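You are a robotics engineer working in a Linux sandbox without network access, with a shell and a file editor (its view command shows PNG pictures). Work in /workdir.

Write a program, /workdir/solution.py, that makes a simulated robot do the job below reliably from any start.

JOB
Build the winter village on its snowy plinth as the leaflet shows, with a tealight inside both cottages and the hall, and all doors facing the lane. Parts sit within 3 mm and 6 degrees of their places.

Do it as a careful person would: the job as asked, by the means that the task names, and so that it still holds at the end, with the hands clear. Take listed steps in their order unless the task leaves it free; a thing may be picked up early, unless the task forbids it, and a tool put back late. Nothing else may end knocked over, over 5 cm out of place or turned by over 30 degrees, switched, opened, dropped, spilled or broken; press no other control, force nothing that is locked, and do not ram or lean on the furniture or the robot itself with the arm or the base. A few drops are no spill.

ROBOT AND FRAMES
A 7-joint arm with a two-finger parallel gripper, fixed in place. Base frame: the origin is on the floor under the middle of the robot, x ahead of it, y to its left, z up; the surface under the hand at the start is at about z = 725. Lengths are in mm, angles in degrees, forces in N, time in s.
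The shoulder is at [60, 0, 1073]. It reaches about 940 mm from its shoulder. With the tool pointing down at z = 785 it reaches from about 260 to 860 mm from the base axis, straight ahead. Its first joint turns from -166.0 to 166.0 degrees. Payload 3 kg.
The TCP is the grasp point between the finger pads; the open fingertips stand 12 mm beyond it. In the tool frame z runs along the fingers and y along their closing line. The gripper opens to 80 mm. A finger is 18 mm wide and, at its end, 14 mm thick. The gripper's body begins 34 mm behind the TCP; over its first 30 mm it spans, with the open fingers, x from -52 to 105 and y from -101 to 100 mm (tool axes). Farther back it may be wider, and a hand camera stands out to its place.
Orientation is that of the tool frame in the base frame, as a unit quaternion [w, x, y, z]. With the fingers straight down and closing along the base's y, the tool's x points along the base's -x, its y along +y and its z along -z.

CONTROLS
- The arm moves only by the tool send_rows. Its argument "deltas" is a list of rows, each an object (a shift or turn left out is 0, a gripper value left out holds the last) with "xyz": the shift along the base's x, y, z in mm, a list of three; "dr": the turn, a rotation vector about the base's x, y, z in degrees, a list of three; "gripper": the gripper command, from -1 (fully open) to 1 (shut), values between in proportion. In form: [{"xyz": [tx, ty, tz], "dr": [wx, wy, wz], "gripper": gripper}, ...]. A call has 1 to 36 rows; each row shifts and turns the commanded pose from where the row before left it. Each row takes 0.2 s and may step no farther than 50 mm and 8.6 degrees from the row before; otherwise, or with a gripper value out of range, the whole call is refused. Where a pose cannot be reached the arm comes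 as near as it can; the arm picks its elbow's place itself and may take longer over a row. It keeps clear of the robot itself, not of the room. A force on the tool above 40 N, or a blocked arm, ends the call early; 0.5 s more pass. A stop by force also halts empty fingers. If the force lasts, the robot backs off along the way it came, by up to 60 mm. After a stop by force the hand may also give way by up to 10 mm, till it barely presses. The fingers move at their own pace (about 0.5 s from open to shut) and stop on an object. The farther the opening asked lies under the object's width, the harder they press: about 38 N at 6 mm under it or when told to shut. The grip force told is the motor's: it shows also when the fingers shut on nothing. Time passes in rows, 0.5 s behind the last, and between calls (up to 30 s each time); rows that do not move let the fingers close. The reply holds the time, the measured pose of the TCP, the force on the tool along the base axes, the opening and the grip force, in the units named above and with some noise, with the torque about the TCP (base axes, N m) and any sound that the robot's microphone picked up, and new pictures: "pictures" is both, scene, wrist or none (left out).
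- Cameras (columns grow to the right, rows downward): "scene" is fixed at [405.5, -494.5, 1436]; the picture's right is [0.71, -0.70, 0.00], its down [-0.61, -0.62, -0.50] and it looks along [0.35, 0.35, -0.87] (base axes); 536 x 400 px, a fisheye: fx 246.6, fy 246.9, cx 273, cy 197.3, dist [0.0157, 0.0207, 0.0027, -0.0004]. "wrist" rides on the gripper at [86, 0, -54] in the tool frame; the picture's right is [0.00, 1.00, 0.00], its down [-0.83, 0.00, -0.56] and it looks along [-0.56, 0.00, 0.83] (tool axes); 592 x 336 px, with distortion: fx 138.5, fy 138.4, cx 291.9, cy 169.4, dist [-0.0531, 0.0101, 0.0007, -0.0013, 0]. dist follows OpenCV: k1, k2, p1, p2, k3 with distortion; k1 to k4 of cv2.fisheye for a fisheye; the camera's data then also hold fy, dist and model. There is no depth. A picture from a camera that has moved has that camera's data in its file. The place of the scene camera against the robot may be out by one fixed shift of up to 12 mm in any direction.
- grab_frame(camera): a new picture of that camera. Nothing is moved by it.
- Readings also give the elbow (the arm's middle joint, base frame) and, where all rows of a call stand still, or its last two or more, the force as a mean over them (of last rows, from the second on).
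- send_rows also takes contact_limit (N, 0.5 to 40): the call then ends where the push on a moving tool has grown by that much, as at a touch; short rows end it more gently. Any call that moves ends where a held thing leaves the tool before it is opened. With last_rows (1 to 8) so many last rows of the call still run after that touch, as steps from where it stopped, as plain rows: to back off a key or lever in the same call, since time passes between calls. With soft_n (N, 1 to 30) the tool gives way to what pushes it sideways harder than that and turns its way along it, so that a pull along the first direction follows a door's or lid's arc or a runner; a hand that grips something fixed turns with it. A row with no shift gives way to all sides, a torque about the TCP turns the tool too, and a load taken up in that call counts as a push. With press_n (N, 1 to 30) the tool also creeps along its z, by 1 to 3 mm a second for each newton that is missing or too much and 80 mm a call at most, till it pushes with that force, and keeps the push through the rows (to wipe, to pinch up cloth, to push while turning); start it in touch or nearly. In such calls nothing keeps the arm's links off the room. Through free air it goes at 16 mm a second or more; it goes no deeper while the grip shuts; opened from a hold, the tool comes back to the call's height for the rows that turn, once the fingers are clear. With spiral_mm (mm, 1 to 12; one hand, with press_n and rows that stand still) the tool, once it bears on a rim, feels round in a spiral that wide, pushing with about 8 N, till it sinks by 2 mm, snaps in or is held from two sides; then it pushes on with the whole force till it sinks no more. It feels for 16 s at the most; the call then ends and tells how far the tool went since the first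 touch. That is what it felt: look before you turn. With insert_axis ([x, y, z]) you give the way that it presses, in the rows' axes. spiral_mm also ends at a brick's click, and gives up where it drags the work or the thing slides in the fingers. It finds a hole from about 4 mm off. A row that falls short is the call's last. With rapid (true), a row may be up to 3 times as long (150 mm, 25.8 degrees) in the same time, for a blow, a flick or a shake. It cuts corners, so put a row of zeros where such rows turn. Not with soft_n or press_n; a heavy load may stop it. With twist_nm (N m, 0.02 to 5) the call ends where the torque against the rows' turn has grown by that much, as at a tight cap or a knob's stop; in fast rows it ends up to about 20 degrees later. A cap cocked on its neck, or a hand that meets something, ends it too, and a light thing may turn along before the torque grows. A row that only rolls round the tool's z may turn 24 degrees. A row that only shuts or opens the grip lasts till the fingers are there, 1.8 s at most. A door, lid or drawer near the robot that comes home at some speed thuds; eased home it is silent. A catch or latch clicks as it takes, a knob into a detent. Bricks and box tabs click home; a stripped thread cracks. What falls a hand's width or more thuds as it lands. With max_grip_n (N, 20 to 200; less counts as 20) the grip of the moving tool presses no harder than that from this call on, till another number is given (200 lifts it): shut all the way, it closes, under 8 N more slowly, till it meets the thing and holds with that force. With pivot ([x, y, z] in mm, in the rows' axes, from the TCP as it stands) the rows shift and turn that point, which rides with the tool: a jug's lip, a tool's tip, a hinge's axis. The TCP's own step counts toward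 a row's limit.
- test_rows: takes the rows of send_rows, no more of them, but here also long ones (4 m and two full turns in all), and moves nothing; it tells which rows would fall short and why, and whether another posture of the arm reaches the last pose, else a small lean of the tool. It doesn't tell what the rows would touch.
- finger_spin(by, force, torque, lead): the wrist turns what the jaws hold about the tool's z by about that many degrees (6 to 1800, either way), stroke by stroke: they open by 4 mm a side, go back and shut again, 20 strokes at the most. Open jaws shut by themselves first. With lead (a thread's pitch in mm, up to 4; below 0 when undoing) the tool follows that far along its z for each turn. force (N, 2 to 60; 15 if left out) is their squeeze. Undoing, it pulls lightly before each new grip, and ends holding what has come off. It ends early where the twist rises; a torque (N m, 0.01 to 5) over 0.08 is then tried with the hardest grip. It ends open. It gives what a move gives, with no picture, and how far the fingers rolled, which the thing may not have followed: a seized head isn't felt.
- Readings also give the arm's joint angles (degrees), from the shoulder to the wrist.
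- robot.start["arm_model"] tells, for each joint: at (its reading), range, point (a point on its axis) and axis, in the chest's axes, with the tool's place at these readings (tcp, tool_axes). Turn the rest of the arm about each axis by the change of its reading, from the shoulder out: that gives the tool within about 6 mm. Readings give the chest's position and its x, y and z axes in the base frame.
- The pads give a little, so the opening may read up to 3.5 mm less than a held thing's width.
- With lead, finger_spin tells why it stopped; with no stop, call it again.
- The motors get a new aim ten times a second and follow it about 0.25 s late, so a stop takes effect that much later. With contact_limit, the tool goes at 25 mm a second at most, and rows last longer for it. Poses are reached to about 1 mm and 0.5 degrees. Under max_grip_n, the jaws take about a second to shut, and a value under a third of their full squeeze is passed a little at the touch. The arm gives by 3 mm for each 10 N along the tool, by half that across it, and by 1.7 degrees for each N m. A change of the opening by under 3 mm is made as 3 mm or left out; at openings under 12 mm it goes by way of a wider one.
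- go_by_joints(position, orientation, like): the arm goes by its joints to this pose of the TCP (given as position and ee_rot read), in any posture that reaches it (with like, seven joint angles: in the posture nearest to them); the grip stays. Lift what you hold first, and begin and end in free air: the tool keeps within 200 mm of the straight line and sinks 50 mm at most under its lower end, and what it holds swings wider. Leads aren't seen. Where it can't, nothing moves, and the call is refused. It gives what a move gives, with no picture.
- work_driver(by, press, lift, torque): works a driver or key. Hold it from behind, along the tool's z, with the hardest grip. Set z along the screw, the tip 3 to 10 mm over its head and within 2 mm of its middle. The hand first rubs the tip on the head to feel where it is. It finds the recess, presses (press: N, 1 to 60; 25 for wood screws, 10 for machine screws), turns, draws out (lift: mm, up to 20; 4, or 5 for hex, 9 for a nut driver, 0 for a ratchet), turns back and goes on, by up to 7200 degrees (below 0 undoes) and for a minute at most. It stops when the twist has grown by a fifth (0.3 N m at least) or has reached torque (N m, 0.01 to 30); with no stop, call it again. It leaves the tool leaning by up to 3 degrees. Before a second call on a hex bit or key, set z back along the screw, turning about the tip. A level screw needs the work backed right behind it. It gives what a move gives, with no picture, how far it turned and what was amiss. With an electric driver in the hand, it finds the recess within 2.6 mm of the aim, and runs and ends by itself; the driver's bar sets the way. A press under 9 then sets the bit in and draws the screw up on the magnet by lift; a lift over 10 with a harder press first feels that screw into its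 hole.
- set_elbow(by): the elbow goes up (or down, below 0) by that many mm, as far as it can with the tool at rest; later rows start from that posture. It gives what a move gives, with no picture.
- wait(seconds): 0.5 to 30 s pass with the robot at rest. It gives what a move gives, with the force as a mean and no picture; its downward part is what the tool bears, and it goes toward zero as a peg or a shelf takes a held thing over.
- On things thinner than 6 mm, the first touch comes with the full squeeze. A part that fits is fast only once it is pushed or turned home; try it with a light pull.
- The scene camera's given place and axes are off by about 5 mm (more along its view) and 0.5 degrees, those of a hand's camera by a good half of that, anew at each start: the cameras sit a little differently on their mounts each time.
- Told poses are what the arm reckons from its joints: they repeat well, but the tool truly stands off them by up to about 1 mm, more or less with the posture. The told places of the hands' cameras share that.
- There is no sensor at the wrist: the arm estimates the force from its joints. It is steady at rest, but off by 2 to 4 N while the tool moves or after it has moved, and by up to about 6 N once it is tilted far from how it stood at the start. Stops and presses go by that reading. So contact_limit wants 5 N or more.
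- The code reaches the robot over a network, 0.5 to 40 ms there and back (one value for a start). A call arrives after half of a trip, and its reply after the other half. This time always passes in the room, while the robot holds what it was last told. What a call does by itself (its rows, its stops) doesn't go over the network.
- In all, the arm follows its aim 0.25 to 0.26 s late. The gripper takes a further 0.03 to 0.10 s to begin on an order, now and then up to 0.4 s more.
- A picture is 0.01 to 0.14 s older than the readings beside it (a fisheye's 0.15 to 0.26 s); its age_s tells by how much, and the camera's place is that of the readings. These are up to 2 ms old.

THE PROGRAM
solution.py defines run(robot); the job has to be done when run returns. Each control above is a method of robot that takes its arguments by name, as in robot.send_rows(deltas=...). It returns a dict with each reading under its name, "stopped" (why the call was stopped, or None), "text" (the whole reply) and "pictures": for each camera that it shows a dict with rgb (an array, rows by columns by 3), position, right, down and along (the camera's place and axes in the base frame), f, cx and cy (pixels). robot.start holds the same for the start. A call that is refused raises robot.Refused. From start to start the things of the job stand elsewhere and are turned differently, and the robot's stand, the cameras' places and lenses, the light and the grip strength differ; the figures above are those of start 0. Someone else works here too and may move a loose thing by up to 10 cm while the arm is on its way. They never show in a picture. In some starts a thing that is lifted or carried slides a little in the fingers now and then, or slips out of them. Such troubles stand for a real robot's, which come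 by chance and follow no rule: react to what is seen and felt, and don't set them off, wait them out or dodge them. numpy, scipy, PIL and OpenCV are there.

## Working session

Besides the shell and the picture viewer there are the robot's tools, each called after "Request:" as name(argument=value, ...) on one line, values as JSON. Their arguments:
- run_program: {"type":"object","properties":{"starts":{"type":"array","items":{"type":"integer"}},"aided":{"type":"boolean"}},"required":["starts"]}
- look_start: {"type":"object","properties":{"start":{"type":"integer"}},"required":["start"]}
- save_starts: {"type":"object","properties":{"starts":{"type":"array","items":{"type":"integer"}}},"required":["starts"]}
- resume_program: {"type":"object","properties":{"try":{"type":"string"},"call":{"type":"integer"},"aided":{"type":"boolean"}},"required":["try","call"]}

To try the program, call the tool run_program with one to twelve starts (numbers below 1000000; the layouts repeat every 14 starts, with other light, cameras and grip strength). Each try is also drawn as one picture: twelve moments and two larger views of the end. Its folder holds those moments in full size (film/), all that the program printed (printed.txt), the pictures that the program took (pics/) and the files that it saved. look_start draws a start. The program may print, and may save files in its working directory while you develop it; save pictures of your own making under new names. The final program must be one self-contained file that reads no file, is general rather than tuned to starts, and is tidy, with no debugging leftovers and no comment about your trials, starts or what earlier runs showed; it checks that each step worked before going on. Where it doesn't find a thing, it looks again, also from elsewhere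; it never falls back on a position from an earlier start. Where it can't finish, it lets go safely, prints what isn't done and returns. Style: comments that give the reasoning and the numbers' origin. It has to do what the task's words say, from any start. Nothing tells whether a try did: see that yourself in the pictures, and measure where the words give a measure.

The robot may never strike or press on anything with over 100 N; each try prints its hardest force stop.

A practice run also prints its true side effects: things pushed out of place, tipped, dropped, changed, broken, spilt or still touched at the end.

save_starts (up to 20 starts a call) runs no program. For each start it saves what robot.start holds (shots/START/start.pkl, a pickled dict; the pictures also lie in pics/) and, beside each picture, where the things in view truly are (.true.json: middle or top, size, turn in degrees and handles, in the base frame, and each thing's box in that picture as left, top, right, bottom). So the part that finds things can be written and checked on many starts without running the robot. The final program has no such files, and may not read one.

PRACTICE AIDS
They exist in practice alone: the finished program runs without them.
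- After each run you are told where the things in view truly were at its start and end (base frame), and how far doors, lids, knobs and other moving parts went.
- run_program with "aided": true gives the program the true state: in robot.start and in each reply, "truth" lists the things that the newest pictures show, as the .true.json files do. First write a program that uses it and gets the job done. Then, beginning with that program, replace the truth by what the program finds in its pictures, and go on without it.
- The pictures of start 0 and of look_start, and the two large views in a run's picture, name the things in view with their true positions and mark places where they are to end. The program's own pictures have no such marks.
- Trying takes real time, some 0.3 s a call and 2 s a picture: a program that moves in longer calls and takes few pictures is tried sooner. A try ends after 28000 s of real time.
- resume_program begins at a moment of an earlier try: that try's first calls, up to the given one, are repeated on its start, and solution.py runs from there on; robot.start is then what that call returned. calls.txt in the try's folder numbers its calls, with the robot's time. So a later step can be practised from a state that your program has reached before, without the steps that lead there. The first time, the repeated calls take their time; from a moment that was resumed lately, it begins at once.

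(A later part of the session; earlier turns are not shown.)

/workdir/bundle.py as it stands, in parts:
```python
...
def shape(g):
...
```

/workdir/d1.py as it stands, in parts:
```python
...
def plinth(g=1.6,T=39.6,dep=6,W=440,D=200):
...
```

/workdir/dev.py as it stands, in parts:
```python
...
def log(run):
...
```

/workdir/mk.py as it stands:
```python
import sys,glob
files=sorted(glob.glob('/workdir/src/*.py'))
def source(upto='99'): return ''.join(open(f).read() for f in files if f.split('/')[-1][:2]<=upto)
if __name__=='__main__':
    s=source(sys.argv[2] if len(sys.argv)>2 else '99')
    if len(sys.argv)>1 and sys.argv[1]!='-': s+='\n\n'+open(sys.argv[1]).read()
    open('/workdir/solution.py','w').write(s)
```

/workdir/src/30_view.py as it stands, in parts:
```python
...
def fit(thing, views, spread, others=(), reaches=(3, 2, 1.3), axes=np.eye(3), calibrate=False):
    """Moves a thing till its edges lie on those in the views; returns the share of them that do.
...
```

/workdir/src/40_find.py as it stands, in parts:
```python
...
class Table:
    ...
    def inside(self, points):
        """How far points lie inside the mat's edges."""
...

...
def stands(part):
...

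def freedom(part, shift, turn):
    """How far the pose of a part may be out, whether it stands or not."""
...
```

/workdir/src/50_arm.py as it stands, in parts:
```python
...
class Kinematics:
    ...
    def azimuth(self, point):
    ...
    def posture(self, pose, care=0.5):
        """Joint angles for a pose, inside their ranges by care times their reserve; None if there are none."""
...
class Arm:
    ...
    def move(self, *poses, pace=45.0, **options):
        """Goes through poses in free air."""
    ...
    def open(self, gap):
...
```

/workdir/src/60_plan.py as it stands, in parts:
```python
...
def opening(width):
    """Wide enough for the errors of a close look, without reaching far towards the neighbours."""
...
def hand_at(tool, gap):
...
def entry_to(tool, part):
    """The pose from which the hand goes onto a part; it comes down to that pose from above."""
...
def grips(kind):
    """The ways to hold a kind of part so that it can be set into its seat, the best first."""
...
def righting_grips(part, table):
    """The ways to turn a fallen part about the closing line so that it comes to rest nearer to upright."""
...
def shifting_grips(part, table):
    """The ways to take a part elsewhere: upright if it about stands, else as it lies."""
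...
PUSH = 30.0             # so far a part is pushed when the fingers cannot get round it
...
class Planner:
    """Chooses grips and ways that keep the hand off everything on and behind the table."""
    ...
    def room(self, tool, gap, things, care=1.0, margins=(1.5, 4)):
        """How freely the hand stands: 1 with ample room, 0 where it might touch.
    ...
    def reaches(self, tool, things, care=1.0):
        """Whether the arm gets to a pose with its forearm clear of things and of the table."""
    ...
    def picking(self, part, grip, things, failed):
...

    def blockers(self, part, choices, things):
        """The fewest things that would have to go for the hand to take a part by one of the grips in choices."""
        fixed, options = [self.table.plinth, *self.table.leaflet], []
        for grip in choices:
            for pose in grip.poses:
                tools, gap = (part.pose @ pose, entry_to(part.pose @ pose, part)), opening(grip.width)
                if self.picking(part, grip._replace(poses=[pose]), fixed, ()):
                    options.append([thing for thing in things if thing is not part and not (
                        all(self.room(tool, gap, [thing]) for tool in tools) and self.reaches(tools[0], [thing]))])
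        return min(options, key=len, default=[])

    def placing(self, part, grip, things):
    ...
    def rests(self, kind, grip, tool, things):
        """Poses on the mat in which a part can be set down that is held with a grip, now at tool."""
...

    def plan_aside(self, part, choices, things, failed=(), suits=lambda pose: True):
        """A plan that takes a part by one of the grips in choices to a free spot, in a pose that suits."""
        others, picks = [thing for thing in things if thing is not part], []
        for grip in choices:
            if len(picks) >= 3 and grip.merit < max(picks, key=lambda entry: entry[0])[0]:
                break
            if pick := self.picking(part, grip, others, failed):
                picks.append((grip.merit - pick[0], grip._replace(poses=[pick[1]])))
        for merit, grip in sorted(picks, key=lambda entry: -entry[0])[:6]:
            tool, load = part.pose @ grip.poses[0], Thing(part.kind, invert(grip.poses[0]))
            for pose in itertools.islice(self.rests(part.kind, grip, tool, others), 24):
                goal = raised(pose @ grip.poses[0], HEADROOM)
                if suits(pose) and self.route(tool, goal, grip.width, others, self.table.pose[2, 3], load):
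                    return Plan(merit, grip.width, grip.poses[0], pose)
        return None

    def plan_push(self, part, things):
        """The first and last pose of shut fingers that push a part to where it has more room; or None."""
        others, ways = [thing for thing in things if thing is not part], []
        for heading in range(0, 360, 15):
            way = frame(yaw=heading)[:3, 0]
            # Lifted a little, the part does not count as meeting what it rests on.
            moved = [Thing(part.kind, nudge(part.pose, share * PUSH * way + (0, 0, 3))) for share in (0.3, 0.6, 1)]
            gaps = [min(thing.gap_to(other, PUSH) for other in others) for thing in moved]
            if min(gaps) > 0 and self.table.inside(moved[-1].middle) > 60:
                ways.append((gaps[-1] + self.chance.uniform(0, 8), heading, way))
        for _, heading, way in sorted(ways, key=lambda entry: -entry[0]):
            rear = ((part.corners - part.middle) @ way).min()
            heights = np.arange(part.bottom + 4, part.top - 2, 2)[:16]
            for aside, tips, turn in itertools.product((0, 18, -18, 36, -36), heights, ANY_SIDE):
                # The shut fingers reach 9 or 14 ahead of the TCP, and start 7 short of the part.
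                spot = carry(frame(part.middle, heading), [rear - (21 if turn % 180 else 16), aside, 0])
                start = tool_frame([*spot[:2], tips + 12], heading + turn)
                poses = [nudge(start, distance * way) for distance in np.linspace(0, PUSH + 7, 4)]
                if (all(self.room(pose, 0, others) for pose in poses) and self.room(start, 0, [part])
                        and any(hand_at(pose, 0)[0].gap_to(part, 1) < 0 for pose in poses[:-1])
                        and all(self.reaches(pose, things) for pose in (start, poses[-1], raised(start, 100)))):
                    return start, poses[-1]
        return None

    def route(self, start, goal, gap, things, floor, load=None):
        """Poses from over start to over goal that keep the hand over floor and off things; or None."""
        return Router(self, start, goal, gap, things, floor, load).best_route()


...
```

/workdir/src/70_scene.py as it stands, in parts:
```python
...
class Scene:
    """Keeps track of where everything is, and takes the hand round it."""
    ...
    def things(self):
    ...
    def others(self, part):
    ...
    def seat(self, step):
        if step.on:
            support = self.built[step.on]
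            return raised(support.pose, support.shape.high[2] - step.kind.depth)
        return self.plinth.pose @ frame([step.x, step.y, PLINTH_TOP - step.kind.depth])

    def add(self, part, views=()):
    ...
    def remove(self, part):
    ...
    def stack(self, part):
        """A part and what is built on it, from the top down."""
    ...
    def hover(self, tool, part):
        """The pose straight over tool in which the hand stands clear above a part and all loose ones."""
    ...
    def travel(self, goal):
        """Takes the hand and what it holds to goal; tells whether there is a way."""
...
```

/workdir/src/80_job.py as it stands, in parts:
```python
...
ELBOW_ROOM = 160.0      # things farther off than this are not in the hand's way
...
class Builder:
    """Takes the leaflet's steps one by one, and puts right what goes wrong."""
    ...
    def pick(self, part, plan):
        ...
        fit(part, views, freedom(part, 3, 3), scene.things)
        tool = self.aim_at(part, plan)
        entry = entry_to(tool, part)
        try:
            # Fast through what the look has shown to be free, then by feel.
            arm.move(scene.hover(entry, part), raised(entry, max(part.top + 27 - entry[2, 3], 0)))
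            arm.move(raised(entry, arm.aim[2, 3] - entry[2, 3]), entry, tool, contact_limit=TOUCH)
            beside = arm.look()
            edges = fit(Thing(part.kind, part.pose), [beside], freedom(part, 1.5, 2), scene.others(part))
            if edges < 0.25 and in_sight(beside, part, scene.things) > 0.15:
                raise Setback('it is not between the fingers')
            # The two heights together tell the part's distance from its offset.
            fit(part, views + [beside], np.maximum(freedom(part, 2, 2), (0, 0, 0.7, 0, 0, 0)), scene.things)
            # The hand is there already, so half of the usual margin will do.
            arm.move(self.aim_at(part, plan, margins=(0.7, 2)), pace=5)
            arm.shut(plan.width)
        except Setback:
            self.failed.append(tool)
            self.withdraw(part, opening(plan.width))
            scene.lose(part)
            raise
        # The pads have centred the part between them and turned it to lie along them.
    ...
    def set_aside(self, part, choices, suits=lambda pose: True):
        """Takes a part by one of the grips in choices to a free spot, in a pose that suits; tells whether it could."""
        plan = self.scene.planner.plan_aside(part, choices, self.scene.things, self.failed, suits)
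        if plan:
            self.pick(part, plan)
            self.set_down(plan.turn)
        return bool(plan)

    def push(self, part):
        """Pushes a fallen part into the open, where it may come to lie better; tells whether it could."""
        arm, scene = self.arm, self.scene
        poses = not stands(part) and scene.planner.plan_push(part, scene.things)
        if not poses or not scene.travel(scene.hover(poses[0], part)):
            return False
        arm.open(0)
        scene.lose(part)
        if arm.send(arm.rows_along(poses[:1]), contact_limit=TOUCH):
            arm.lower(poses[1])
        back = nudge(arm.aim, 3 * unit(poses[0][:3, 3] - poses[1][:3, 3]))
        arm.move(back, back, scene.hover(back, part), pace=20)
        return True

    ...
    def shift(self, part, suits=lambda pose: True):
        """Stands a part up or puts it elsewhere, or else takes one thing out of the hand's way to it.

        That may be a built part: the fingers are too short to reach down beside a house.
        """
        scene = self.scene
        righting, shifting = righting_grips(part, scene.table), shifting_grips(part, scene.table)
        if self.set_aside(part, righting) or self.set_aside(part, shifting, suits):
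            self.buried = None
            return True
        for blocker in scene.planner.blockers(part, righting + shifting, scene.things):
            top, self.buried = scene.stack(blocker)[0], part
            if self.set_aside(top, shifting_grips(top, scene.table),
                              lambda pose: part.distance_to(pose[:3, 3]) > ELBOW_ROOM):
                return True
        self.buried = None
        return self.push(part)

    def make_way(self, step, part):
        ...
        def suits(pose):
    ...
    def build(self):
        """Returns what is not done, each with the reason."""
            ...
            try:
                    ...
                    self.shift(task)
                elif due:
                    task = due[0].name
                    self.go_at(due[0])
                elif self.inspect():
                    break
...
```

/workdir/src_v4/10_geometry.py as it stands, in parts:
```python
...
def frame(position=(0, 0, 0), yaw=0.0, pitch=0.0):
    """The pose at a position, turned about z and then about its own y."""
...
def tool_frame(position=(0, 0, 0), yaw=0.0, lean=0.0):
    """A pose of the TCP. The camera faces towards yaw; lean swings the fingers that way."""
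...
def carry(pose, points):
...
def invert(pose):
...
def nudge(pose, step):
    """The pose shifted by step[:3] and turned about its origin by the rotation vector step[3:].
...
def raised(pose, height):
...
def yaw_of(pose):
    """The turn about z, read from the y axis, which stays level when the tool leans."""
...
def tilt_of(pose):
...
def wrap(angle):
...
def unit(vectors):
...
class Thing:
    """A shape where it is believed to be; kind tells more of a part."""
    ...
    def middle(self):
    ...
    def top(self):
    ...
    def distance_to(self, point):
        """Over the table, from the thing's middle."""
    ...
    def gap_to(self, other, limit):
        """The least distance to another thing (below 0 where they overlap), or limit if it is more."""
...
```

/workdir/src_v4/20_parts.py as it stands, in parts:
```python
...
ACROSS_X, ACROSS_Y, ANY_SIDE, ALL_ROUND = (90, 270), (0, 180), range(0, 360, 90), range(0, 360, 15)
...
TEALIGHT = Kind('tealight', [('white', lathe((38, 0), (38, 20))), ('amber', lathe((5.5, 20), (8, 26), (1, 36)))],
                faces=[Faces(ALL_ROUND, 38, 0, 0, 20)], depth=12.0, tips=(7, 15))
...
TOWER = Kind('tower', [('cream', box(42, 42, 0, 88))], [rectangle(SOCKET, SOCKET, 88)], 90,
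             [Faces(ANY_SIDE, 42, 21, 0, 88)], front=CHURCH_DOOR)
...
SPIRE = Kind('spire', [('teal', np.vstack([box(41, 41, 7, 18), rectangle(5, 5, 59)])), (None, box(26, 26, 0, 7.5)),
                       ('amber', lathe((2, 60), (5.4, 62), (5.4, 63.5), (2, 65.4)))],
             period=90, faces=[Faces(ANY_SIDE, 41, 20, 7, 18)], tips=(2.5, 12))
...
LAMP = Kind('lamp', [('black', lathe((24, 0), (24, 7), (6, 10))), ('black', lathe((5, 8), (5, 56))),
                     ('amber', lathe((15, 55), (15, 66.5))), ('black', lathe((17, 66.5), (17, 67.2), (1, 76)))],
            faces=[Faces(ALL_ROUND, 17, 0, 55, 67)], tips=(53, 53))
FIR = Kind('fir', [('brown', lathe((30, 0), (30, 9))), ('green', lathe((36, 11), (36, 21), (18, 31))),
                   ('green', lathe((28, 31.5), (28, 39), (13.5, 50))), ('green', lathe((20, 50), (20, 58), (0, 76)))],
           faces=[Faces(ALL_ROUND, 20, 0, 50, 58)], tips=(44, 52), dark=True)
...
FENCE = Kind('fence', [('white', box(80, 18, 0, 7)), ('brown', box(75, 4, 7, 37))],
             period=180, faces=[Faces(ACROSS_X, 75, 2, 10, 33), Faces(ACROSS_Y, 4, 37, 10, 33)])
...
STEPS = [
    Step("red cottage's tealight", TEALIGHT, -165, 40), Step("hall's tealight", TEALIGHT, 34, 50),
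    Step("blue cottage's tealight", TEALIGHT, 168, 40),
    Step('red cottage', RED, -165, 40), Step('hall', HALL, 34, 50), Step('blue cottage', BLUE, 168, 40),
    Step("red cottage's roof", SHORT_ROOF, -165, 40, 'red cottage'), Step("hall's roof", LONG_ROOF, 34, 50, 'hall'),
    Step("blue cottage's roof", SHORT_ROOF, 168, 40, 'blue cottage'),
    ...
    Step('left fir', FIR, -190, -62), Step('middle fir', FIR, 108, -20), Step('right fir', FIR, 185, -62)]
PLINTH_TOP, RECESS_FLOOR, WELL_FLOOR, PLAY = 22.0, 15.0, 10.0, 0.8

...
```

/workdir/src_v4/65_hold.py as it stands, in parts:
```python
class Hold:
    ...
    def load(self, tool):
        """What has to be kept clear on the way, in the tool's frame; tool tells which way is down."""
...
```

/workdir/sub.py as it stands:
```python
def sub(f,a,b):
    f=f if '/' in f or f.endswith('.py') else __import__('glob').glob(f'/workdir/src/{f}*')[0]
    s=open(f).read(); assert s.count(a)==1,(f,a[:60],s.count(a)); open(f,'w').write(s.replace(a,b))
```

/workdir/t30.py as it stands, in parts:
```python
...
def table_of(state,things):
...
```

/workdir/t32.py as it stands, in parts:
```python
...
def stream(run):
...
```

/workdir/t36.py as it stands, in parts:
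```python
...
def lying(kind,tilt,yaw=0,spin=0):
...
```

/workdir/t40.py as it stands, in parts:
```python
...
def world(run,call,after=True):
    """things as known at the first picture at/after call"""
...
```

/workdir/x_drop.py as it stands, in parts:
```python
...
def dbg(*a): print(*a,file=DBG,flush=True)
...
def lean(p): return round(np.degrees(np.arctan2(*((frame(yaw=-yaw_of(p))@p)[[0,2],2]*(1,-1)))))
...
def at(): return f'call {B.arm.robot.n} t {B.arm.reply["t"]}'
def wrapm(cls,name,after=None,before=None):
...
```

```bash
cd /workdir && cp -r src src_v5 && python - <<'E'
from sub import sub
sub('80','''            edges = fit(Thing(part.kind, part.pose), [beside], freedom(part, 1.5, 2), scene.others(part))
''','''            # The tool's true height is off the told one by a millimetre or so.
            spread = np.maximum(freedom(part, 2, 2), (0, 0, 1, 0, 0, 0))
            edges = fit(Thing(part.kind, part.pose), [beside], spread, scene.others(part), (4, 3, 2, 1.3))
''')
sub('80','''            fit(part, views + [beside], np.maximum(freedom(part, 2, 2), (0, 0, 0.7, 0, 0, 0)), scene.things)
''','''            fit(part, views + [beside], spread, scene.things)
''')
# planner
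sub('60','''    def blockers(self, part, choices, things):
        """The fewest things that would have to go for the hand to take a part by one of the grips in choices."""
        fixed, options = [self.table.plinth, *self.table.leaflet], []
        for grip in choices:
            for pose in grip.poses:
                tools, gap = (part.pose @ pose, entry_to(part.pose @ pose, part)), opening(grip.width)
                if self.picking(part, grip._replace(poses=[pose]), fixed, ()):
                    options.append([thing for thing in things if thing is not part and not (
                        all(self.room(tool, gap, [thing]) for tool in tools) and self.reaches(tools[0], [thing]))])
        return min(options, key=len, default=[])
''','''    def can_take(self, part, things):
        """Whether things leave the hand some way to take a part that stands."""
        return any(self.picking(part, grip, things, ()) for grip in grips(part.kind))

    def obstructs(self, thing, part, grip):
        """Whether a thing keeps the hand or the forearm from a part, at the first pose of a grip."""
        tool = part.pose @ grip.poses[0]
        return not (all(self.room(pose, opening(grip.width), [thing]) for pose in (tool, entry_to(tool, part)))
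                    and self.reaches(tool, [thing]))

    def least_blocked(self, part, choices, things):
        """Of the grips in choices, the one on a part that the fewest things obstruct, and those things."""
        singles = [grip._replace(poses=[pose]) for grip in choices for pose in grip.poses]
        options = [(grip, [thing for thing in things if thing is not part and self.obstructs(thing, part, grip)])
                   for grip in singles if self.picking(part, grip, [self.table.plinth, *self.table.leaflet], ())]
        return min(options, key=lambda option: len(option[1]), default=(None, []))
''')
sub('60','''    def plan_aside(self, part, choices, things, failed=(), suits=lambda pose: True):
        """A plan that takes a part by one of the grips in choices to a free spot, in a pose that suits."""
''','''    def plan_aside(self, part, choices, things, failed=(), suits=lambda pose: True, village=()):
        """A plan that takes a part by one of the grips in choices to a free spot, in a pose that suits.

        If it stands there, it must not get shut in by village, which will be built before its turn.
        """
''')
sub('60','''            for pose in itertools.islice(self.rests(part.kind, grip, tool, others), 24):
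''','''            rests = (pose for pose in self.rests(part.kind, grip, tool, others)
                     if tilt_of(pose) > 1 or self.can_take(Thing(part.kind, pose), village))
            for pose in itertools.islice(rests, 24):
''')
sub('20','''PLINTH_TOP, RECESS_FLOOR''','''STEP_NAMED = {step.name: step for step in STEPS}
PLINTH_TOP, RECESS_FLOOR''')
sub('70','''            support = self.built[step.on]
            return raised(support.pose, support.shape.high[2] - step.kind.depth)
        return self.plinth.pose @ frame([step.x, step.y, PLINTH_TOP - step.kind.depth])
''','''            support = self.seated(STEP_NAMED[step.on])
            return raised(support.pose, support.shape.high[2] - step.kind.depth)
        return self.plinth.pose @ frame([step.x, step.y, PLINTH_TOP - step.kind.depth])

    def seated(self, step):
        """A step's part as it stands, or else as it will."""
        return self.built.get(step.name) or Thing(step.kind, self.seat(step))

    def village(self, steps):
        """All but the loose parts, as it will be after some steps."""
        return [self.plinth, *self.table.leaflet,
                *(self.seated(step) for step in STEPS if step in steps or step.name in self.built)]

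    def village_before(self, kind):
        """All but the loose parts, as it will be when the last part of a kind has its turn."""
        turns = [index for index, step in enumerate(STEPS) if step.kind is kind and step.name not in self.built]
        return self.village(STEPS[:max(turns, default=0)])

    def shut_in_by(self, step):
        """The parts for other steps that the hand could no longer take after this one."""
        village = self.village([step])
        return [part for part in self.loose
                if part.kind is not step.kind and stands(part) and not self.planner.can_take(part, village)]
''')
sub('80','''        plan = self.scene.planner.plan_aside(part, choices, self.scene.things, self.failed, suits)
''','''        scene = self.scene
        plan = scene.planner.plan_aside(part, choices, scene.things, self.failed, suits,
                                        [thing for thing in scene.village_before(part.kind) if thing is not part])
''')
sub('80','''        for blocker in scene.planner.blockers(part, righting + shifting, scene.things):
            top, self.buried = scene.stack(blocker)[0], part
            if self.set_aside(top, shifting_grips(top, scene.table),
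                              lambda pose: part.distance_to(pose[:3, 3]) > ELBOW_ROOM):
                return True
''','''        grip, blockers = scene.planner.least_blocked(part, righting + shifting, scene.things)
        for blocker in blockers:
            top, self.buried = scene.stack(blocker)[0], part
            if self.set_aside(top, shifting_grips(top, scene.table),
                              lambda pose: part.distance_to(pose[:3, 3]) > ELBOW_ROOM
                              and not scene.planner.obstructs(Thing(top.kind, pose), part, grip)):
                return True
''')
E
grep -n "buried" src/*.py
```

```text
src/80_job.py:17:        self.buried = None      # a part for whose sake others are being taken away
src/80_job.py:175:            self.buried = None
src/80_job.py:179:            top, self.buried = scene.stack(blocker)[0], part
src/80_job.py:184:        self.buried = None
src/80_job.py:285:                if self.buried in scene.loose and goes[self.buried] < GOES:
src/80_job.py:286:                    task = self.buried
```

```bash
cd /workdir && python - <<'E'
from sub import sub
sub('80','''                elif due:
                    task = due[0].name
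''','''                elif due and (shut_in := [part for part in scene.shut_in_by(due[0]) if goes[part] < 3]):
                    task = shut_in[0]
                    self.shift(task)
                elif due:
                    task = due[0].name
''')
E
cat > t56.py <<'E'
# dry run of the planning alone, from the state after a survey; optionally with parts moved at random
exec(open('t40.py').read())
import types
def dry(run,seed=0,verbose=False):
    st=pickle.load(open(glob.glob(f'/workdir/runs/{run}')[0]+'/log.pkl','rb'))
    for i,(n,k,r),cam in stream(run):
        s=k['state']
        if s and len(s['things'])==20 and i>44: break
    T=[Thing(KINDS[n_],p) for n_,p in s['things']]; tb=table_of(s,T); rng=np.random.default_rng(seed)
    b=Builder(types.SimpleNamespace(start=st)); sc=b.scene; out=[]
    def survey(turn):
        sc.table=tb; sc.plinth=T[0]; sc.planner=Planner(tb,b.arm.kinematics)
        for t in T[2:]:
            if t.kind.front and seed: t.pose=t.pose@frame(yaw=t.kind.period*rng.integers(4))
            sc.add(t)
        for t in T[2:] if seed else ():
            for _ in range(5):
                if rng.random()>.4: break
                p=Thing(t.kind,frame(t.pose[:3,3]+np.r_[unit(rng.normal(0,1,2))*rng.uniform(50,90),0],yaw_of(t.pose)+rng.uniform(-30,30)))
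                if all(p.gap_to(o,15)>=15 for o in T if o is not t) and tb.inside(p.middle)>50 and np.linalg.norm(p.middle[:2]-[60,0])<860: t.pose=p.pose; break
    sc.survey=survey; sc.find_door=lambda p:True; b.inspect=lambda:True; sc.rise=lambda:None
    def search():
        for p in list(sc.lost): sc.lost.remove(p); sc.add(p); out.append('LOST '+p.kind.name)
    sc.search=search
    def pick(part,plan): b.was=part in sc.built.values(); sc.remove(part); b.held=part
    def place(step,turn): b.held.pose=sc.seat(step)@turn; sc.built[step.name]=b.held; out.append('.')
    def set_down(pose): b.held.pose=pose; sc.add(b.held); out.append(('UNBUILD ' if b.was else '')+b.held.kind.name)
    b.pick,b.place,b.set_down=pick,place,set_down
    t0=time.time(); und=b.build(); print(run,seed,f'{time.time()-t0:.0f}s',und,' '.join(out),flush=True)
if __name__=='__main__':
    for a in A2[2:]:
        for seed in eval(A2[1]): dry(a,seed)
E
python t56.py '[0]' 031_start52 031_start55 031_start56 031_start57 > o1.txt 2>&1 & python t56.py '[0]' 031_start58 031_start59 031_start60 031_start61 > o2.txt 2>&1; wait; cat o1.txt o2.txt | cut -c1-300
```

```text
031_start52 0 29s {} . . . . . . long roof lamp spire . . . . . . . . . . . .
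031_start55 0 30s {} . . . . . . . . fence . . . . . . . . . .
031_start56 0 76s {} . . . . . . . . . . . . fence . . . . . .
031_start57 0 9s {} . . . belfry spire . . . . . . . . . . . . . . .
031_start58 0 30s {} . . . . . . . . . . . . . . . . . .
031_start59 0 72s {} . . . . . . . . . . . . . . . . . .
031_start60 0 13s {} . . . . . . . . . . . . . . . . . .
031_start61 0 120s {} . . . . . . . . . . . . . . . . . .
```

```bash
cd /workdir && export OMP_NUM_THREADS=1 OPENBLAS_NUM_THREADS=1; (python t56.py '[0,1,2,3]' 029_start48 030_start49 030_start50 030_start51 030_start53 030_start54 > o1.txt 2>&1 & python t56.py '[1,2,3]' 031_start52 031_start55 031_start56 031_start57 031_start58 031_start59 031_start60 031_start61 > o2.txt 2>&1; wait); cat o1.txt o2.txt | cut -c1-300
```

```text
Still running in the background as job /tmp/bash_jobs.1000/5004963f1b6c (pid 11599).
```

```bash
cd /workdir; cat o1.txt o2.txt | cut -c1-300
```

```text
029_start48 0 45s {} . . . . . . . . . . . . . . . . . .
029_start48 1 71s {} . . fir tealight . . . . . . . . . . . . . . . .
029_start48 2 33s {} . . . . . . . . . . . . . . . . . .
029_start48 3 20s {} . . . . . . . . . . . . . . . . . .
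030_start49 0 48s {} . . . fence red cottage . . . . . . . . . . . . . . .
030_start49 1 49s {} . . . fence red cottage . . . . . . . . . . . . . . .
030_start49 2 188s {"hall's roof": 'the hand has no room or reach to take it'} . . . fence red cottage . . . . fir LOST long roof LOST long roof LOST long roof LOST long roof LOST long roof LOST long roof LOST long roof LOST long roof LOST long roof LOST long roof LOST long roof LOST long roof LOST 
030_start49 3 55s {} . . . fence red cottage . . . . . . . . . . . . . . .
030_start50 0 46s {} . . . . . . . . . . . . fence . . . . . .
030_start50 1 42s {} . . . . . . . . . . . . fence . . . . . .
030_start50 2 55s {} . . . . . . . . . . . . fence . . . . . .
030_start50 3 47s {} . . . . . . . . . . . . fir fence . . . . . .
030_start51 0 16s {} . . . . . . . . . . . . . . . . . .
030_start51 1 72s {'right fir': 'the hand has no room or reach to take it'} . . . . . . . . . . . . . . . . . LOST fir LOST fir LOST fir LOST fir LOST fir LOST fir LOST fir LOST fir LOST fir LOST fir LOST fir LOST fir LOST fir LOST fir
030_start51 2 16s {} . . . . . . . . . . . . . . . . . .
030_start51 3 15s {} . . . . . . . . . . . . . . . . . .
030_start53 0 12s {} . . . . . . . . . . . . . . . . . .
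030_start53 1 29s {} . . . . . . . . . . . . . . . . . .
030_start53 2 13s {} . . . . . . . . . . . . . . . . . .
030_start53 3 9s {} . . . . . . . . . . . . . . . . . .
030_start54 0 67s {} . . . . . . . . . . . . . . . . . .
030_start54 1 93s {} . . . . . . . . . . . . . . . . . .
030_start54 2 72s {} . . . . . . . . . . . . . . . . . .
030_start54 3 67s {} . . . . . . . . . . . . . . . . . .
031_start52 1 45s {} . . . . . . long roof spire . . . . . . . . . . . .
031_start52 2 37s {} . . . . . . long roof lamp spire . . . . . . . . . . . .
031_start52 3 29s {} . . . . . . lamp spire . . . . . . . . . . . .
031_start55 1 15s {} . . . . . . . . . . . . . . . . . .
031_start55 2 32s {} . . . . . . . . fence . . . . . . . . . .
031_start55 3 34s {} . . . . . . . . fence . . . . . . . . . .
031_start56 1 9s {} . . . . . . . . . . . . fence . . . . . .
031_start56 2 65s {} . . . . . . . . . . . . fence . . . . . .
031_start56 3 67s {} . . . . . . . . . . . . fence . . . . . .
031_start57 1 21s {} . . . belfry spire . . . . . . . . . . . . . . .
031_start57 2 11s {} . . . belfry spire . . . . . . . . . . . . . . .
031_start57 3 10s {} . . . belfry spire . . . . . . . . . . . . . . .
031_start58 1 10s {} . . . . . . . . . . . . . . . . . .
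031_start58 2 21s {} . . . . . . . . . . . . . . . . . .
031_start58 3 19s {} . . . . . . . . . . . . . . . . . .
031_start59 1 60s {} . . . . . . . . . . . . . . . . . .
031_start59 2 83s {} . . . . . . . . . . . . . . . . . .
031_start59 3 79s {} . . . . . . . . . . . . . . . . . .
031_start60 1 18s {} . . . . . . . . . . . . . . . . . .
031_start60 2 12s {} . . . . . . . . . . . . . . . . . .
031_start60 3 30s {} . . . . . . . . . . . . . . . . . .
031_start61 1 146s {} . . . . . . . . . . . . . . . . . .
031_start61 2 133s {} . . . . . . . . . . . . . . . . . .
031_start61 3 134s {} . . . . . . . . . . . . . . . . . .
```

```bash
cd /workdir && cat > t57.py <<'E'
exec(open('t56.py').read().split("if __name__=='__main__':")[0])
def why(sc,part):
    P=sc.planner; F=[sc.plinth,*sc.table.leaflet]
    print(part.kind.name,part.middle.round(),'r',np.linalg.norm(part.middle[:2]-[60,0]).round(),'inside',sc.table.inside(part.middle).round(),'tbl',carry(invert(sc.table.pose),part.middle).round(),sc.table.size,'leaflet gap',[round(part.gap_to(l,200)) for l in sc.table.leaflet])
    c=collections.Counter()
    for g in grips(part.kind):
        for pose in g.poses:
            tool=part.pose@pose
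            ik=all(P.kinematics.posture(raised(tool,h),1.0) is not None for h in (0,65,130)); ik0=P.kinematics.posture(tool,0.3) is not None
            c[(lean(pose),'ik' if ik else 'ik0' if ik0 else '-','wall' if not P.room(tool,opening(g.width),[]) else 'leaf' if not P.room(tool,opening(g.width),F) else 'free')]+=1
    print({k:v for k,v in c.items() if k[1]!='-'})
f=Scene.lose
class Stop(Exception): pass
def lose(s,p): why(s,p); raise Stop
Scene.lose=lose
for r,s in (('030_start49',2),('030_start51',1)):
    try: dry(r,s)
    except Stop: pass
E
python t57.py | cut -c1-700; python ev.py 030_start49 | cut -c1-400; grep "ASIDE" -B1 runs/030_start49/debug.txt | cut -c1-100 | head
```

```text
long roof [463. 738. 755.] r 841.0 inside 138.0 tbl [-289.  207.   30.] (np.float64(1190.0), np.float64(690.0)) leaflet gap [29]
{(12, 'ik0', 'leaf'): 3, (-12, 'ik0', 'leaf'): 3, (24, 'ik', 'leaf'): 7, (-24, 'ik', 'leaf'): 7, (45, 'ik', 'leaf'): 9, (-45, 'ik', 'leaf'): 9, (35, 'ik', 'leaf'): 7, (-35, 'ik', 'leaf'): 7}
fir [ 830. -260.  763.] r 813.0 inside 115.0 tbl [260. 235.  38.] (np.float64(1200.0), np.float64(700.0)) leaflet gap [36]
{(-12, 'ik0', 'wall'): 3, (-12, 'ik', 'wall'): 6, (-12, 'ik', 'leaf'): 15, (12, 'ik', 'leaf'): 21, (12, 'ik0', 'wall'): 3, (12, 'ik', 'wall'): 6, (24, 'ik', 'leaf'): 17, (24, 'ik0', 'leaf'): 2, (24, 'ik', 'wall'): 3, (-24, 'ik', 'wall'): 3, (-24, 'ik', 'leaf'): 11, (-24, 'ik0', 'leaf'): 6, (35, 'ik', 'leaf'): 9, (35, 'ik0', 'leaf'): 1, (35, 'ik', 'wall'): 1, (-35, 'ik', 'wall'): 1, (-35, 'ik', 'leaf'): 7, (-35, 'ik0', 'leaf'): 1, (-45, 'ik', 'wall'): 2, (-45, 'ik', 'leaf'): 12, (-45, 'ik0', 'leaf'): 4, (-45, 'ik0', 'free'): 2, (45, 'ik', 'leaf'): 14, (45, 'ik0', 'leaf'): 4, (45, 'ik0', 'free'): 2, (45, 'ik', 'wall'): 2}
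== 030_start49 18 | last:  INSPECTED call 788 t 1327.3 18

DROP tealight@86; !it slipped in the fingers@87; lost tealight@87 e37 t0/0; seek tealight@106 m0.74 e1 t0/0; aside@166 t0; aside@189 t0; 
DROP short roof@286; !it slipped in the fingers@287; lost short roof@287 e28 t0/0; seek short roof@306 m1.29 e1 t0/0; 
DROP long roof@339; !it slipped in the fingers@340; lost long roof@340 e44 t0/0; seek long roof@357 m1.25 e2 t0/0; 
DROP belfry@448; !the hand met something@449; aside@455 t0; seek belfry@471 m1.32 e1 t0/0; 
DROP fence@536; !it slipped in the fingers@537; lost fence@537; seek fence@558 m0.8; 
DROP fir@660; !it slipped in the fingers@661; lost fir@661 e109 t0/101; seek fir@677 m1.13 e1 t101/101; aside@702 t10; seek fir@718 m1.17 e2 t0/0
  FOUND fence [732.8  64.6 743.5] call 165 t 286.7 no truth
 ASIDE call 166 t 287.4 [732.8  64.6 725. ] tilt 0
--
  FOUND red cottage [655.6  14.3 756. ] call 188 t 329.7 err [-0.4  1.3 -0. ] yaw -179.6 tilt 0/0
 ASIDE call 189 t 330.4 [655.6  14.3 725. ] tilt 0
--
  LOST belfry [ 77.2 552.7 744.5] call 455 t 776.6 err [-1.8 -0.3  0.5] yaw 0.1 tilt 0/0
 ASIDE call 455 t 776.6 [ 77.2 552.7 725. ] tilt 0
--
  LOST fir [642.2 -56.6 765. ] call 702 t 1188.3 err [3.2 6.4 3. ] yaw 0.0 tilt 10/0
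```

```bash
cd /workdir && python - <<'E'
from sub import sub
sub('80','''        """Pushes a fallen part into the open, where it may come to lie better; tells whether it could."""
        arm, scene = self.arm, self.scene
        poses = not stands(part) and scene.planner.plan_push(part, scene.things)
''','''        """Pushes a part into the open, where it may come to lie better; tells whether it could."""
        arm, scene = self.arm, self.scene
        poses = scene.planner.plan_push(part, scene.things)
''')
sub('80','''        return self.push(part)
''','''        # A push may topple what stands, so it is risked only where no grip is to be had by any other means.
        return not (grip and stands(part)) and self.push(part)
''')
sub('60','''            if min(gaps) > 0 and self.table.inside(moved[-1].middle) > 60:
''','''            if min(gaps) > 0 and self.table.inside(moved[-1].middle) > min(self.table.inside(part.middle) + 10, 60):
''')
s=open('t56.py').read()
s=s.replace("    b.pick,b.place","""    def push(part):
        poses=sc.planner.plan_push(part,sc.things); out.append(f'PUSH {part.kind.name} {bool(poses)}')
        if poses: part.pose=nudge(part.pose,PUSH*unit(poses[1][:3,3]-poses[0][:3,3]))
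        return bool(poses)
    b.push=push
    b.pick,b.place""")
open('t56.py','w').write(s)
E
export OMP_NUM_THREADS=1 OPENBLAS_NUM_THREADS=1; (timeout 550 python t56.py '[2]' 030_start49 > o1.txt 2>&1 & timeout 550 python t56.py '[1]' 030_start51 > o2.txt 2>&1; wait); cat o1.txt o2.txt | cut -c1-500
```

```text
030_start49 2 464s {"hall's roof": 'the hand has no room or reach to take it'} PUSH long roof False PUSH long roof False PUSH long roof False . . . fence red cottage . . . . PUSH long roof False fir PUSH long roof False LOST long roof PUSH long roof False LOST long roof PUSH long roof False LOST long roof PUSH long roof False LOST long roof PUSH long roof False LOST long roof PUSH long roof False LOST long roof PUSH long roof False LOST long roof PUSH long roof False LOST long roof PUSH long roo
030_start51 1 137s {'right fir': 'the hand has no room or reach to take it'} PUSH fir False PUSH fir False PUSH fir False . . . . . . . . . . . . . . . . . PUSH fir False LOST fir PUSH fir False LOST fir PUSH fir False LOST fir PUSH fir False LOST fir PUSH fir False LOST fir PUSH fir False LOST fir PUSH fir False LOST fir PUSH fir False LOST fir PUSH fir False LOST fir PUSH fir False LOST fir PUSH fir False LOST fir PUSH fir False LOST fir PUSH fir False LOST fir PUSH fir False LOST fir
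```

```bash
cd /workdir && python - <<'E'
from sub import sub
s=open('src/60_plan.py').read()
a=s.index('    def plan_push('); b=s.index('    def route(')
new='''    def pushing(self, part, heading):
        """Poses in which the shut fingers stand 7 mm behind a part, to push it along a heading."""
        behind, across = frame(part.middle, heading), frame(yaw=self.kinematics.azimuth(part.middle))[:3, 1]
        rear = carry(invert(behind), part.corners)[:, 0].min()
        # Pointing away from the robot, the fingers reach farther out.
        for lean, turn in itertools.product((0, 25, 45), ANY_SIDE):
            tool = nudge(tool_frame(carry(behind, [rear, 0, 0]), heading + turn), np.r_[0, 0, 0, -lean * across])
            if self.kinematics.posture(tool) is None:
                continue
            tool = raised(tool, part.bottom - hand_at(tool, 0)[0].bottom)
            for aside, height in itertools.product((0, 18, -18, 36, -36), range(4, 36, 3)):
                starts = (nudge(tool, behind[:3, :3] @ (-back, aside, height)) for back in range(15, 60, 3))
                yield from itertools.islice((start for start in starts if all(
                    piece.gap_to(part, 6) == 6 for piece in hand_at(start, 0))), 1)

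    def plan_push(self, part, things):
        """The first and last pose of shut fingers that push a part to where it has more room; or None."""
        others, ways = [thing for thing in things if thing is not part], []
        for heading in range(0, 360, 15):
            way = frame(yaw=heading)[:3, 0]
            # Lifted a little, the part does not count as meeting what it rests on.
            moved = [Thing(part.kind, nudge(part.pose, share * PUSH * way + (0, 0, 3))) for share in (0.3, 0.6, 1)]
            gaps = [min(thing.gap_to(other, 2 * PUSH) for other in others) for thing in moved]
            if min(gaps) > 0 and self.table.inside(moved[-1].middle) > min(self.table.inside(part.middle) + 10, 60):
                too_far = max(moved[-1].distance_to(self.kinematics.shoulder) - 720, 0)
                ways.append((gaps[-1] - too_far + self.chance.uniform(0, 8), heading, way))
        for _, heading, way in sorted(ways, key=lambda entry: -entry[0]):
            for start in self.pushing(part, heading):
                poses = [nudge(start, distance * way) for distance in np.linspace(0, PUSH + 7, 4)]
                if (any(hand_at(pose, 0)[0].gap_to(part, 1) < 0 for pose in poses[:-1])
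                        and all(self.room(pose, 0, others) for pose in poses)
                        and all(self.reaches(pose, things) for pose in (start, poses[-1], raised(start, 100)))):
                    return start, poses[-1]
        return None

'''
open('src/60_plan.py','w').write(s[:a]+new+s[b:])
E
sed -n 1,60p src/10_geometry.py | grep -A12 "def nudge\|def tool_frame"
export OMP_NUM_THREADS=1 OPENBLAS_NUM_THREADS=1; (timeout 550 python t56.py '[2]' 030_start49 > o1.txt 2>&1 & timeout 550 python t56.py '[1]' 030_start51 > o2.txt 2>&1; wait); cat o1.txt o2.txt | cut -c1-500
```

```text
def tool_frame(position=(0, 0, 0), yaw=0.0, lean=0.0):
    """A pose of the TCP. The camera faces towards yaw; lean swings the fingers that way."""
    return frame(position, yaw, 180 - lean)


def carry(pose, points):
    return np.asarray(points, float) @ pose[:3, :3].T + pose[:3, 3]


def carry_all(poses, points):
    """The points as each of many poses carries them."""
    return points @ poses[:, :3, :3].swapaxes(1, 2) + poses[:, None, :3, 3]

--
def nudge(pose, step):
    """The pose shifted by step[:3] and turned about its origin by the rotation vector step[3:].

    Many steps give many poses.
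    """
    moved = np.broadcast_to(pose, (*step.shape[:-1], 4, 4)).copy()
    moved[..., :3, 3] += step[..., :3]
    if step.shape[-1] > 3:
        moved[..., :3, :3] = Rotation.from_rotvec(step[..., 3:], degrees=True).as_matrix() @ pose[..., :3, :3]
    return moved


def step_between(start, end):
030_start49 2 174s {"hall's roof": 'the hand has no room or reach to take it'} PUSH long roof True PUSH long roof True PUSH long roof True . . . fence red cottage . . . . PUSH long roof True PUSH long roof False fir PUSH long roof False LOST long roof PUSH long roof False LOST long roof PUSH long roof False LOST long roof PUSH long roof False LOST long roof PUSH long roof False LOST long roof PUSH long roof False LOST long roof PUSH long roof False LOST long roof PUSH long roof False LOST long r
```

```bash
cd /workdir && cat > t58.py <<'E'
exec(open('t56.py').read().split("if __name__=='__main__':")[0])
class Stop(Exception): pass
def pp(P,part,things):
    O=[t for t in things if t is not part]; into=invert(P.table.pose)
    print(part.kind.name,carry(into,part.middle).round(),'yaw',round(yaw_of(into@part.pose)),'shoulder',carry(into,P.kinematics.shoulder).round(),'leaflet',[(carry(into,l.middle).round(),round(yaw_of(into@l.pose))) for l in P.table.leaflet],[(o.kind.name,carry(into,o.middle).round()[:2]) for o in O if part.gap_to(o,80)<80])
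    for heading in range(0,360,30):
        way=frame(yaw=heading)[:3,0]; t0=time.time(); c=collections.Counter()
        for start in P.pushing(part,heading):
            poses=[nudge(start,d*way) for d in np.linspace(0,PUSH+7,4)]
            k='miss' if not any(hand_at(p,0)[0].gap_to(part,1)<0 for p in poses[:-1]) else 'room' if not all(P.room(p,0,O) for p in poses) else 'reach' if not all(P.reaches(p,things) for p in (start,poses[-1],raised(start,100))) else 'ok'
            c[round(180-tilt_of(start)),k]+=1
        m=Thing(part.kind,nudge(part.pose,PUSH*way+(0,0,3)))
        print(round(wrap(heading-yaw_of(P.table.pose))),f'{time.time()-t0:.1f}s gap',round(min(m.gap_to(o,60) for o in O)),'r',round(m.distance_to(P.kinematics.shoulder)),dict(c))
    raise Stop
Planner.plan_push=pp
for r,s in (('030_start49',2),('030_start51',1)):
    try: dry(r,s)
    except Stop: pass
E
python t58.py | cut -c1-330
```

```text
long roof [-289.  207.   30.] yaw -180 shoulder [ -60. -602.  349.] leaflet [(array([  4., 204., 139.]), -1)] [('leaflet', array([  4., 204.]))]
44 1.0s gap 8 r 856 {(25, 'ok'): 60, (25, 'miss'): 138, (25, 'room'): 22, (45, 'room'): 70, (45, 'miss'): 148, (45, 'reach'): 2}
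74 0.5s gap 21 r 867 {(25, 'room'): 40, (25, 'miss'): 118, (25, 'ok'): 7, (45, 'room'): 44, (45, 'miss'): 176}
104 0.7s gap 37 r 871 {(0, 'miss'): 95, (0, 'room'): 55, (0, 'reach'): 1, (25, 'room'): 85, (25, 'miss'): 126, (25, 'ok'): 9, (45, 'room'): 62, (45, 'miss'): 158}
134 0.5s gap 50 r 867 {(0, 'room'): 48, (0, 'miss'): 79, (25, 'room'): 62, (25, 'miss'): 103, (45, 'room'): 62, (45, 'miss'): 158}
164 0.3s gap 58 r 857 {(25, 'room'): 124, (25, 'miss'): 96, (45, 'room'): 108, (45, 'miss'): 112}
-166 0.7s gap 58 r 842 {(25, 'room'): 105, (25, 'miss'): 69, (45, 'room'): 108, (45, 'miss'): 70}
-136 0.4s gap 50 r 827 {(45, 'miss'): 54, (45, 'room'): 33}
-106 0.8s gap 37 r 815 {(45, 'miss'): 43}
-76 1.0s gap 21 r 811 {}
-46 0.1s gap 8 r 815 {}
-16 0.8s gap 0 r 826 {(45, 'room'): 28, (45, 'miss'): 12, (45, 'reach'): 4}
14 1.7s gap 0 r 841 {(25, 'ok'): 40, (25, 'miss'): 81, (25, 'reach'): 18, (25, 'room'): 20, (45, 'room'): 72, (45, 'miss'): 79, (45, 'ok'): 1}
fir [260. 235.  38.] yaw 72 shoulder [   2. -536.  348.] leaflet [(array([ -4., 195., 139.]), 0)] [('leaflet', array([ -4., 195.]))]
90 1.4s gap 35 r 841 {(0, 'miss'): 78, (0, 'room'): 56, (25, 'room'): 131, (25, 'miss'): 89, (45, 'room'): 132, (45, 'miss'): 88}
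120 0.7s gap 20 r 833 {(25, 'room'): 88, (25, 'miss'): 59, (45, 'room'): 109, (45, 'miss'): 56}
150 1.2s gap 10 r 819 {(25, 'miss'): 69, (25, 'room'): 97, (45, 'room'): 124, (45, 'miss'): 60}
-180 1.6s gap 6 r 804 {(25, 'miss'): 70, (25, 'room'): 69, (45, 'miss'): 49, (45, 'room'): 81}
-150 1.7s gap 10 r 791 {(25, 'miss'): 42, (25, 'room'): 42, (45, 'miss'): 60, (45, 'room'): 11}
-120 2.4s gap 21 r 783 {(25, 'miss'): 32, (25, 'room'): 22, (45, 'miss'): 11}
-90 2.2s gap 36 r 784 {(25, 'miss'): 46, (25, 'room'): 27, (45, 'miss'): 20}
-60 1.6s gap 51 r 793 {(25, 'room'): 40, (25, 'miss'): 36, (45, 'miss'): 61, (45, 'room'): 26}
-30 1.4s gap 60 r 807 {(25, 'miss'): 70, (25, 'room'): 74, (45, 'miss'): 59, (45, 'room'): 92}
0 1.0s gap 60 r 823 {(25, 'miss'): 68, (25, 'room'): 106, (45, 'room'): 134, (45, 'miss'): 62}
30 1.0s gap 60 r 836 {(0, 'miss'): 66, (0, 'room'): 56, (25, 'room'): 103, (25, 'miss'): 58, (45, 'room'): 115, (45, 'miss'): 50}
60 1.4s gap 50 r 842 {(0, 'miss'): 78, (0, 'room'): 56, (25, 'room'): 132, (25, 'miss'): 88, (45, 'room'): 132, (45, 'miss'): 88}
```

```bash
cd /workdir && python - <<'E'
from sub import sub
sub('60','''            if min(gaps) > 0 and self.table.inside(moved[-1].middle) > min(self.table.inside(part.middle) + 10, 60):
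                too_far = max(moved[-1].distance_to(self.kinematics.shoulder) - 720, 0)
                ways.append((gaps[-1] - too_far + self.chance.uniform(0, 8), heading, way))
''','''            # A part that is near the end of the arm's reach or near the mat's edge has to come away from there.
            before, after = (max(thing.distance_to(self.kinematics.shoulder) - 760,
                                 60 - self.table.inside(thing.middle), 0) for thing in (part, moved[-1]))
            if min(gaps) > 0 and after <= max(before - 8, 0):
                ways.append((gaps[-1] - 2 * after + self.chance.uniform(0, 8), heading, way))
''')
E
cat > t59.py <<'E'
exec(open('t40.py').read())
T,P,_=world('031_start61',60); F=T[:2]
rng=np.random.default_rng(int(A2[1]))
for kind,tilt in ((FIR,101),(LAMP,93),(TEALIGHT,90),(SPIRE,114),(TOWER,90),(FENCE,100)):
  for rad in (800,850,890):
    row=[]
    for k in range(4):
        while True:
            az=rng.uniform(-30,90); pos=carry(frame([60,0,P.table.pose[2,3]],az),[rad,0,0])
            p=Thing(kind,frame(pos,az+45*k)@lying(kind,tilt,0,90*(kind is FENCE)).pose)
            if P.table.inside(pos)>110 and all(p.gap_to(t,120)>=120 for t in F): break
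        res=''
        for n in range(5):
            G=righting_grips(p,P.table)+shifting_grips(p,P.table)
            if any(P.picking(p,g,F,()) for g in G): res+='g'; break
            q=P.plan_push(p,F+[p])
            if not q: res+='X'; break
            res+=f'p{180-tilt_of(q[0]):.0f}'; p.pose=nudge(p.pose,PUSH*unit(q[1][:3,3]-q[0][:3,3]))
        row.append(res)
    print(kind.name,rad,row,flush=True)
E
export OMP_NUM_THREADS=1 OPENBLAS_NUM_THREADS=1; timeout 570 python t59.py 0
```

```text
fir 800 ['g', 'g', 'p25g', 'g']
fir 850 ['p25g', 'p45g', 'p45p25g', 'g']
fir 890 ['X', 'X', 'X', 'X']
lamp 800 ['g', 'g', 'p25g', 'g']
lamp 850 ['g', 'p25p45g', 'p45p25g', 'g']
lamp 890 ['X', 'X', 'X', 'X']
tealight 800 ['g', 'g', 'p25g', 'g']
tealight 850 ['g', 'g', 'p45p25g', 'g']
tealight 890 ['g', 'X', 'X', 'X']
spire 800 ['g', 'g', 'p25g', 'g']
spire 850 ['g', 'g', 'p45p25g', 'p45g']
spire 890 ['g', 'X', 'X', 'X']
tower 800 ['g', 'g', 'p25g', 'g']
tower 850 ['g', 'g', 'p45p25g', 'g']
tower 890 ['g', 'X', 'X', 'X']
fence 800 ['g', 'g', 'p25g', 'g']
fence 850 ['g', 'p45g', 'p25p25p45p25g', 'g']
fence 890 ['X', 'X', 'X', 'X']
```

```bash
cd /workdir && cat x_stat.py > x_drop.py && cat >> x_drop.py <<'E'
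CAP=600
wrapm(Builder,'push',lambda b,r,part:dbg('NOTE push',part.kind.name,at(),r))
def main(b):
    sc,arm=b.scene,b.arm; sc.survey(0); sc.survey=lambda turn:None; P=sc.planner
    far=sorted((p for p in sc.loose if p.kind in (FIR,LAMP) and 740<p.distance_to(arm.kinematics.shoulder)<835),key=lambda p:-p.distance_to(arm.kinematics.shoulder))
    kinds=[]
    for part in far:
        if len(kinds)==2: break
        az=arm.kinematics.azimuth(part.middle); O=sc.others(part); done=False
        for sgn,lean_,turn in itertools.product((1,-1),(25,45),ANY_SIDE):
            way=frame(yaw=az+90*sgn)[:3,0]
            if min(Thing(part.kind,nudge(part.pose,d*way)).gap_to(o,30) for o in O for d in (40,80,110))<30: continue
            t=nudge(tool_frame([*part.middle[:2],part.top-10]-32*way,az+turn),np.r_[0,0,0,-lean_*frame(yaw=az)[:3,1]]); e=nudge(t,50*way)
            if all(P.room(x,0,O) and P.reaches(x,O) for x in (t,e,raised(t,100))) and P.room(t,0,[part]) and sc.travel(sc.hover(t,part)):
                arm.open(0); arm.move(t,pace=20); arm.move(e,pace=8); arm.move(sc.hover(e,part)); done=True; break
        dbg('NOTE toppled',part.kind.name,part.middle,done)
        if done: kinds.append(part.kind); sc.lose(part)
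    STEPS[:]=[s for s in STEPS if s.kind in kinds]; sc.missing=lambda:list((collections.Counter(s.kind for s in STEPS)-collections.Counter(t.kind for t in sc.things+([sc.hold.part] if sc.hold else []))).elements())
    return b.build()
E
python mk.py x_drop.py; awk 'length>120' src/*.py
```

```text
(no output)
```

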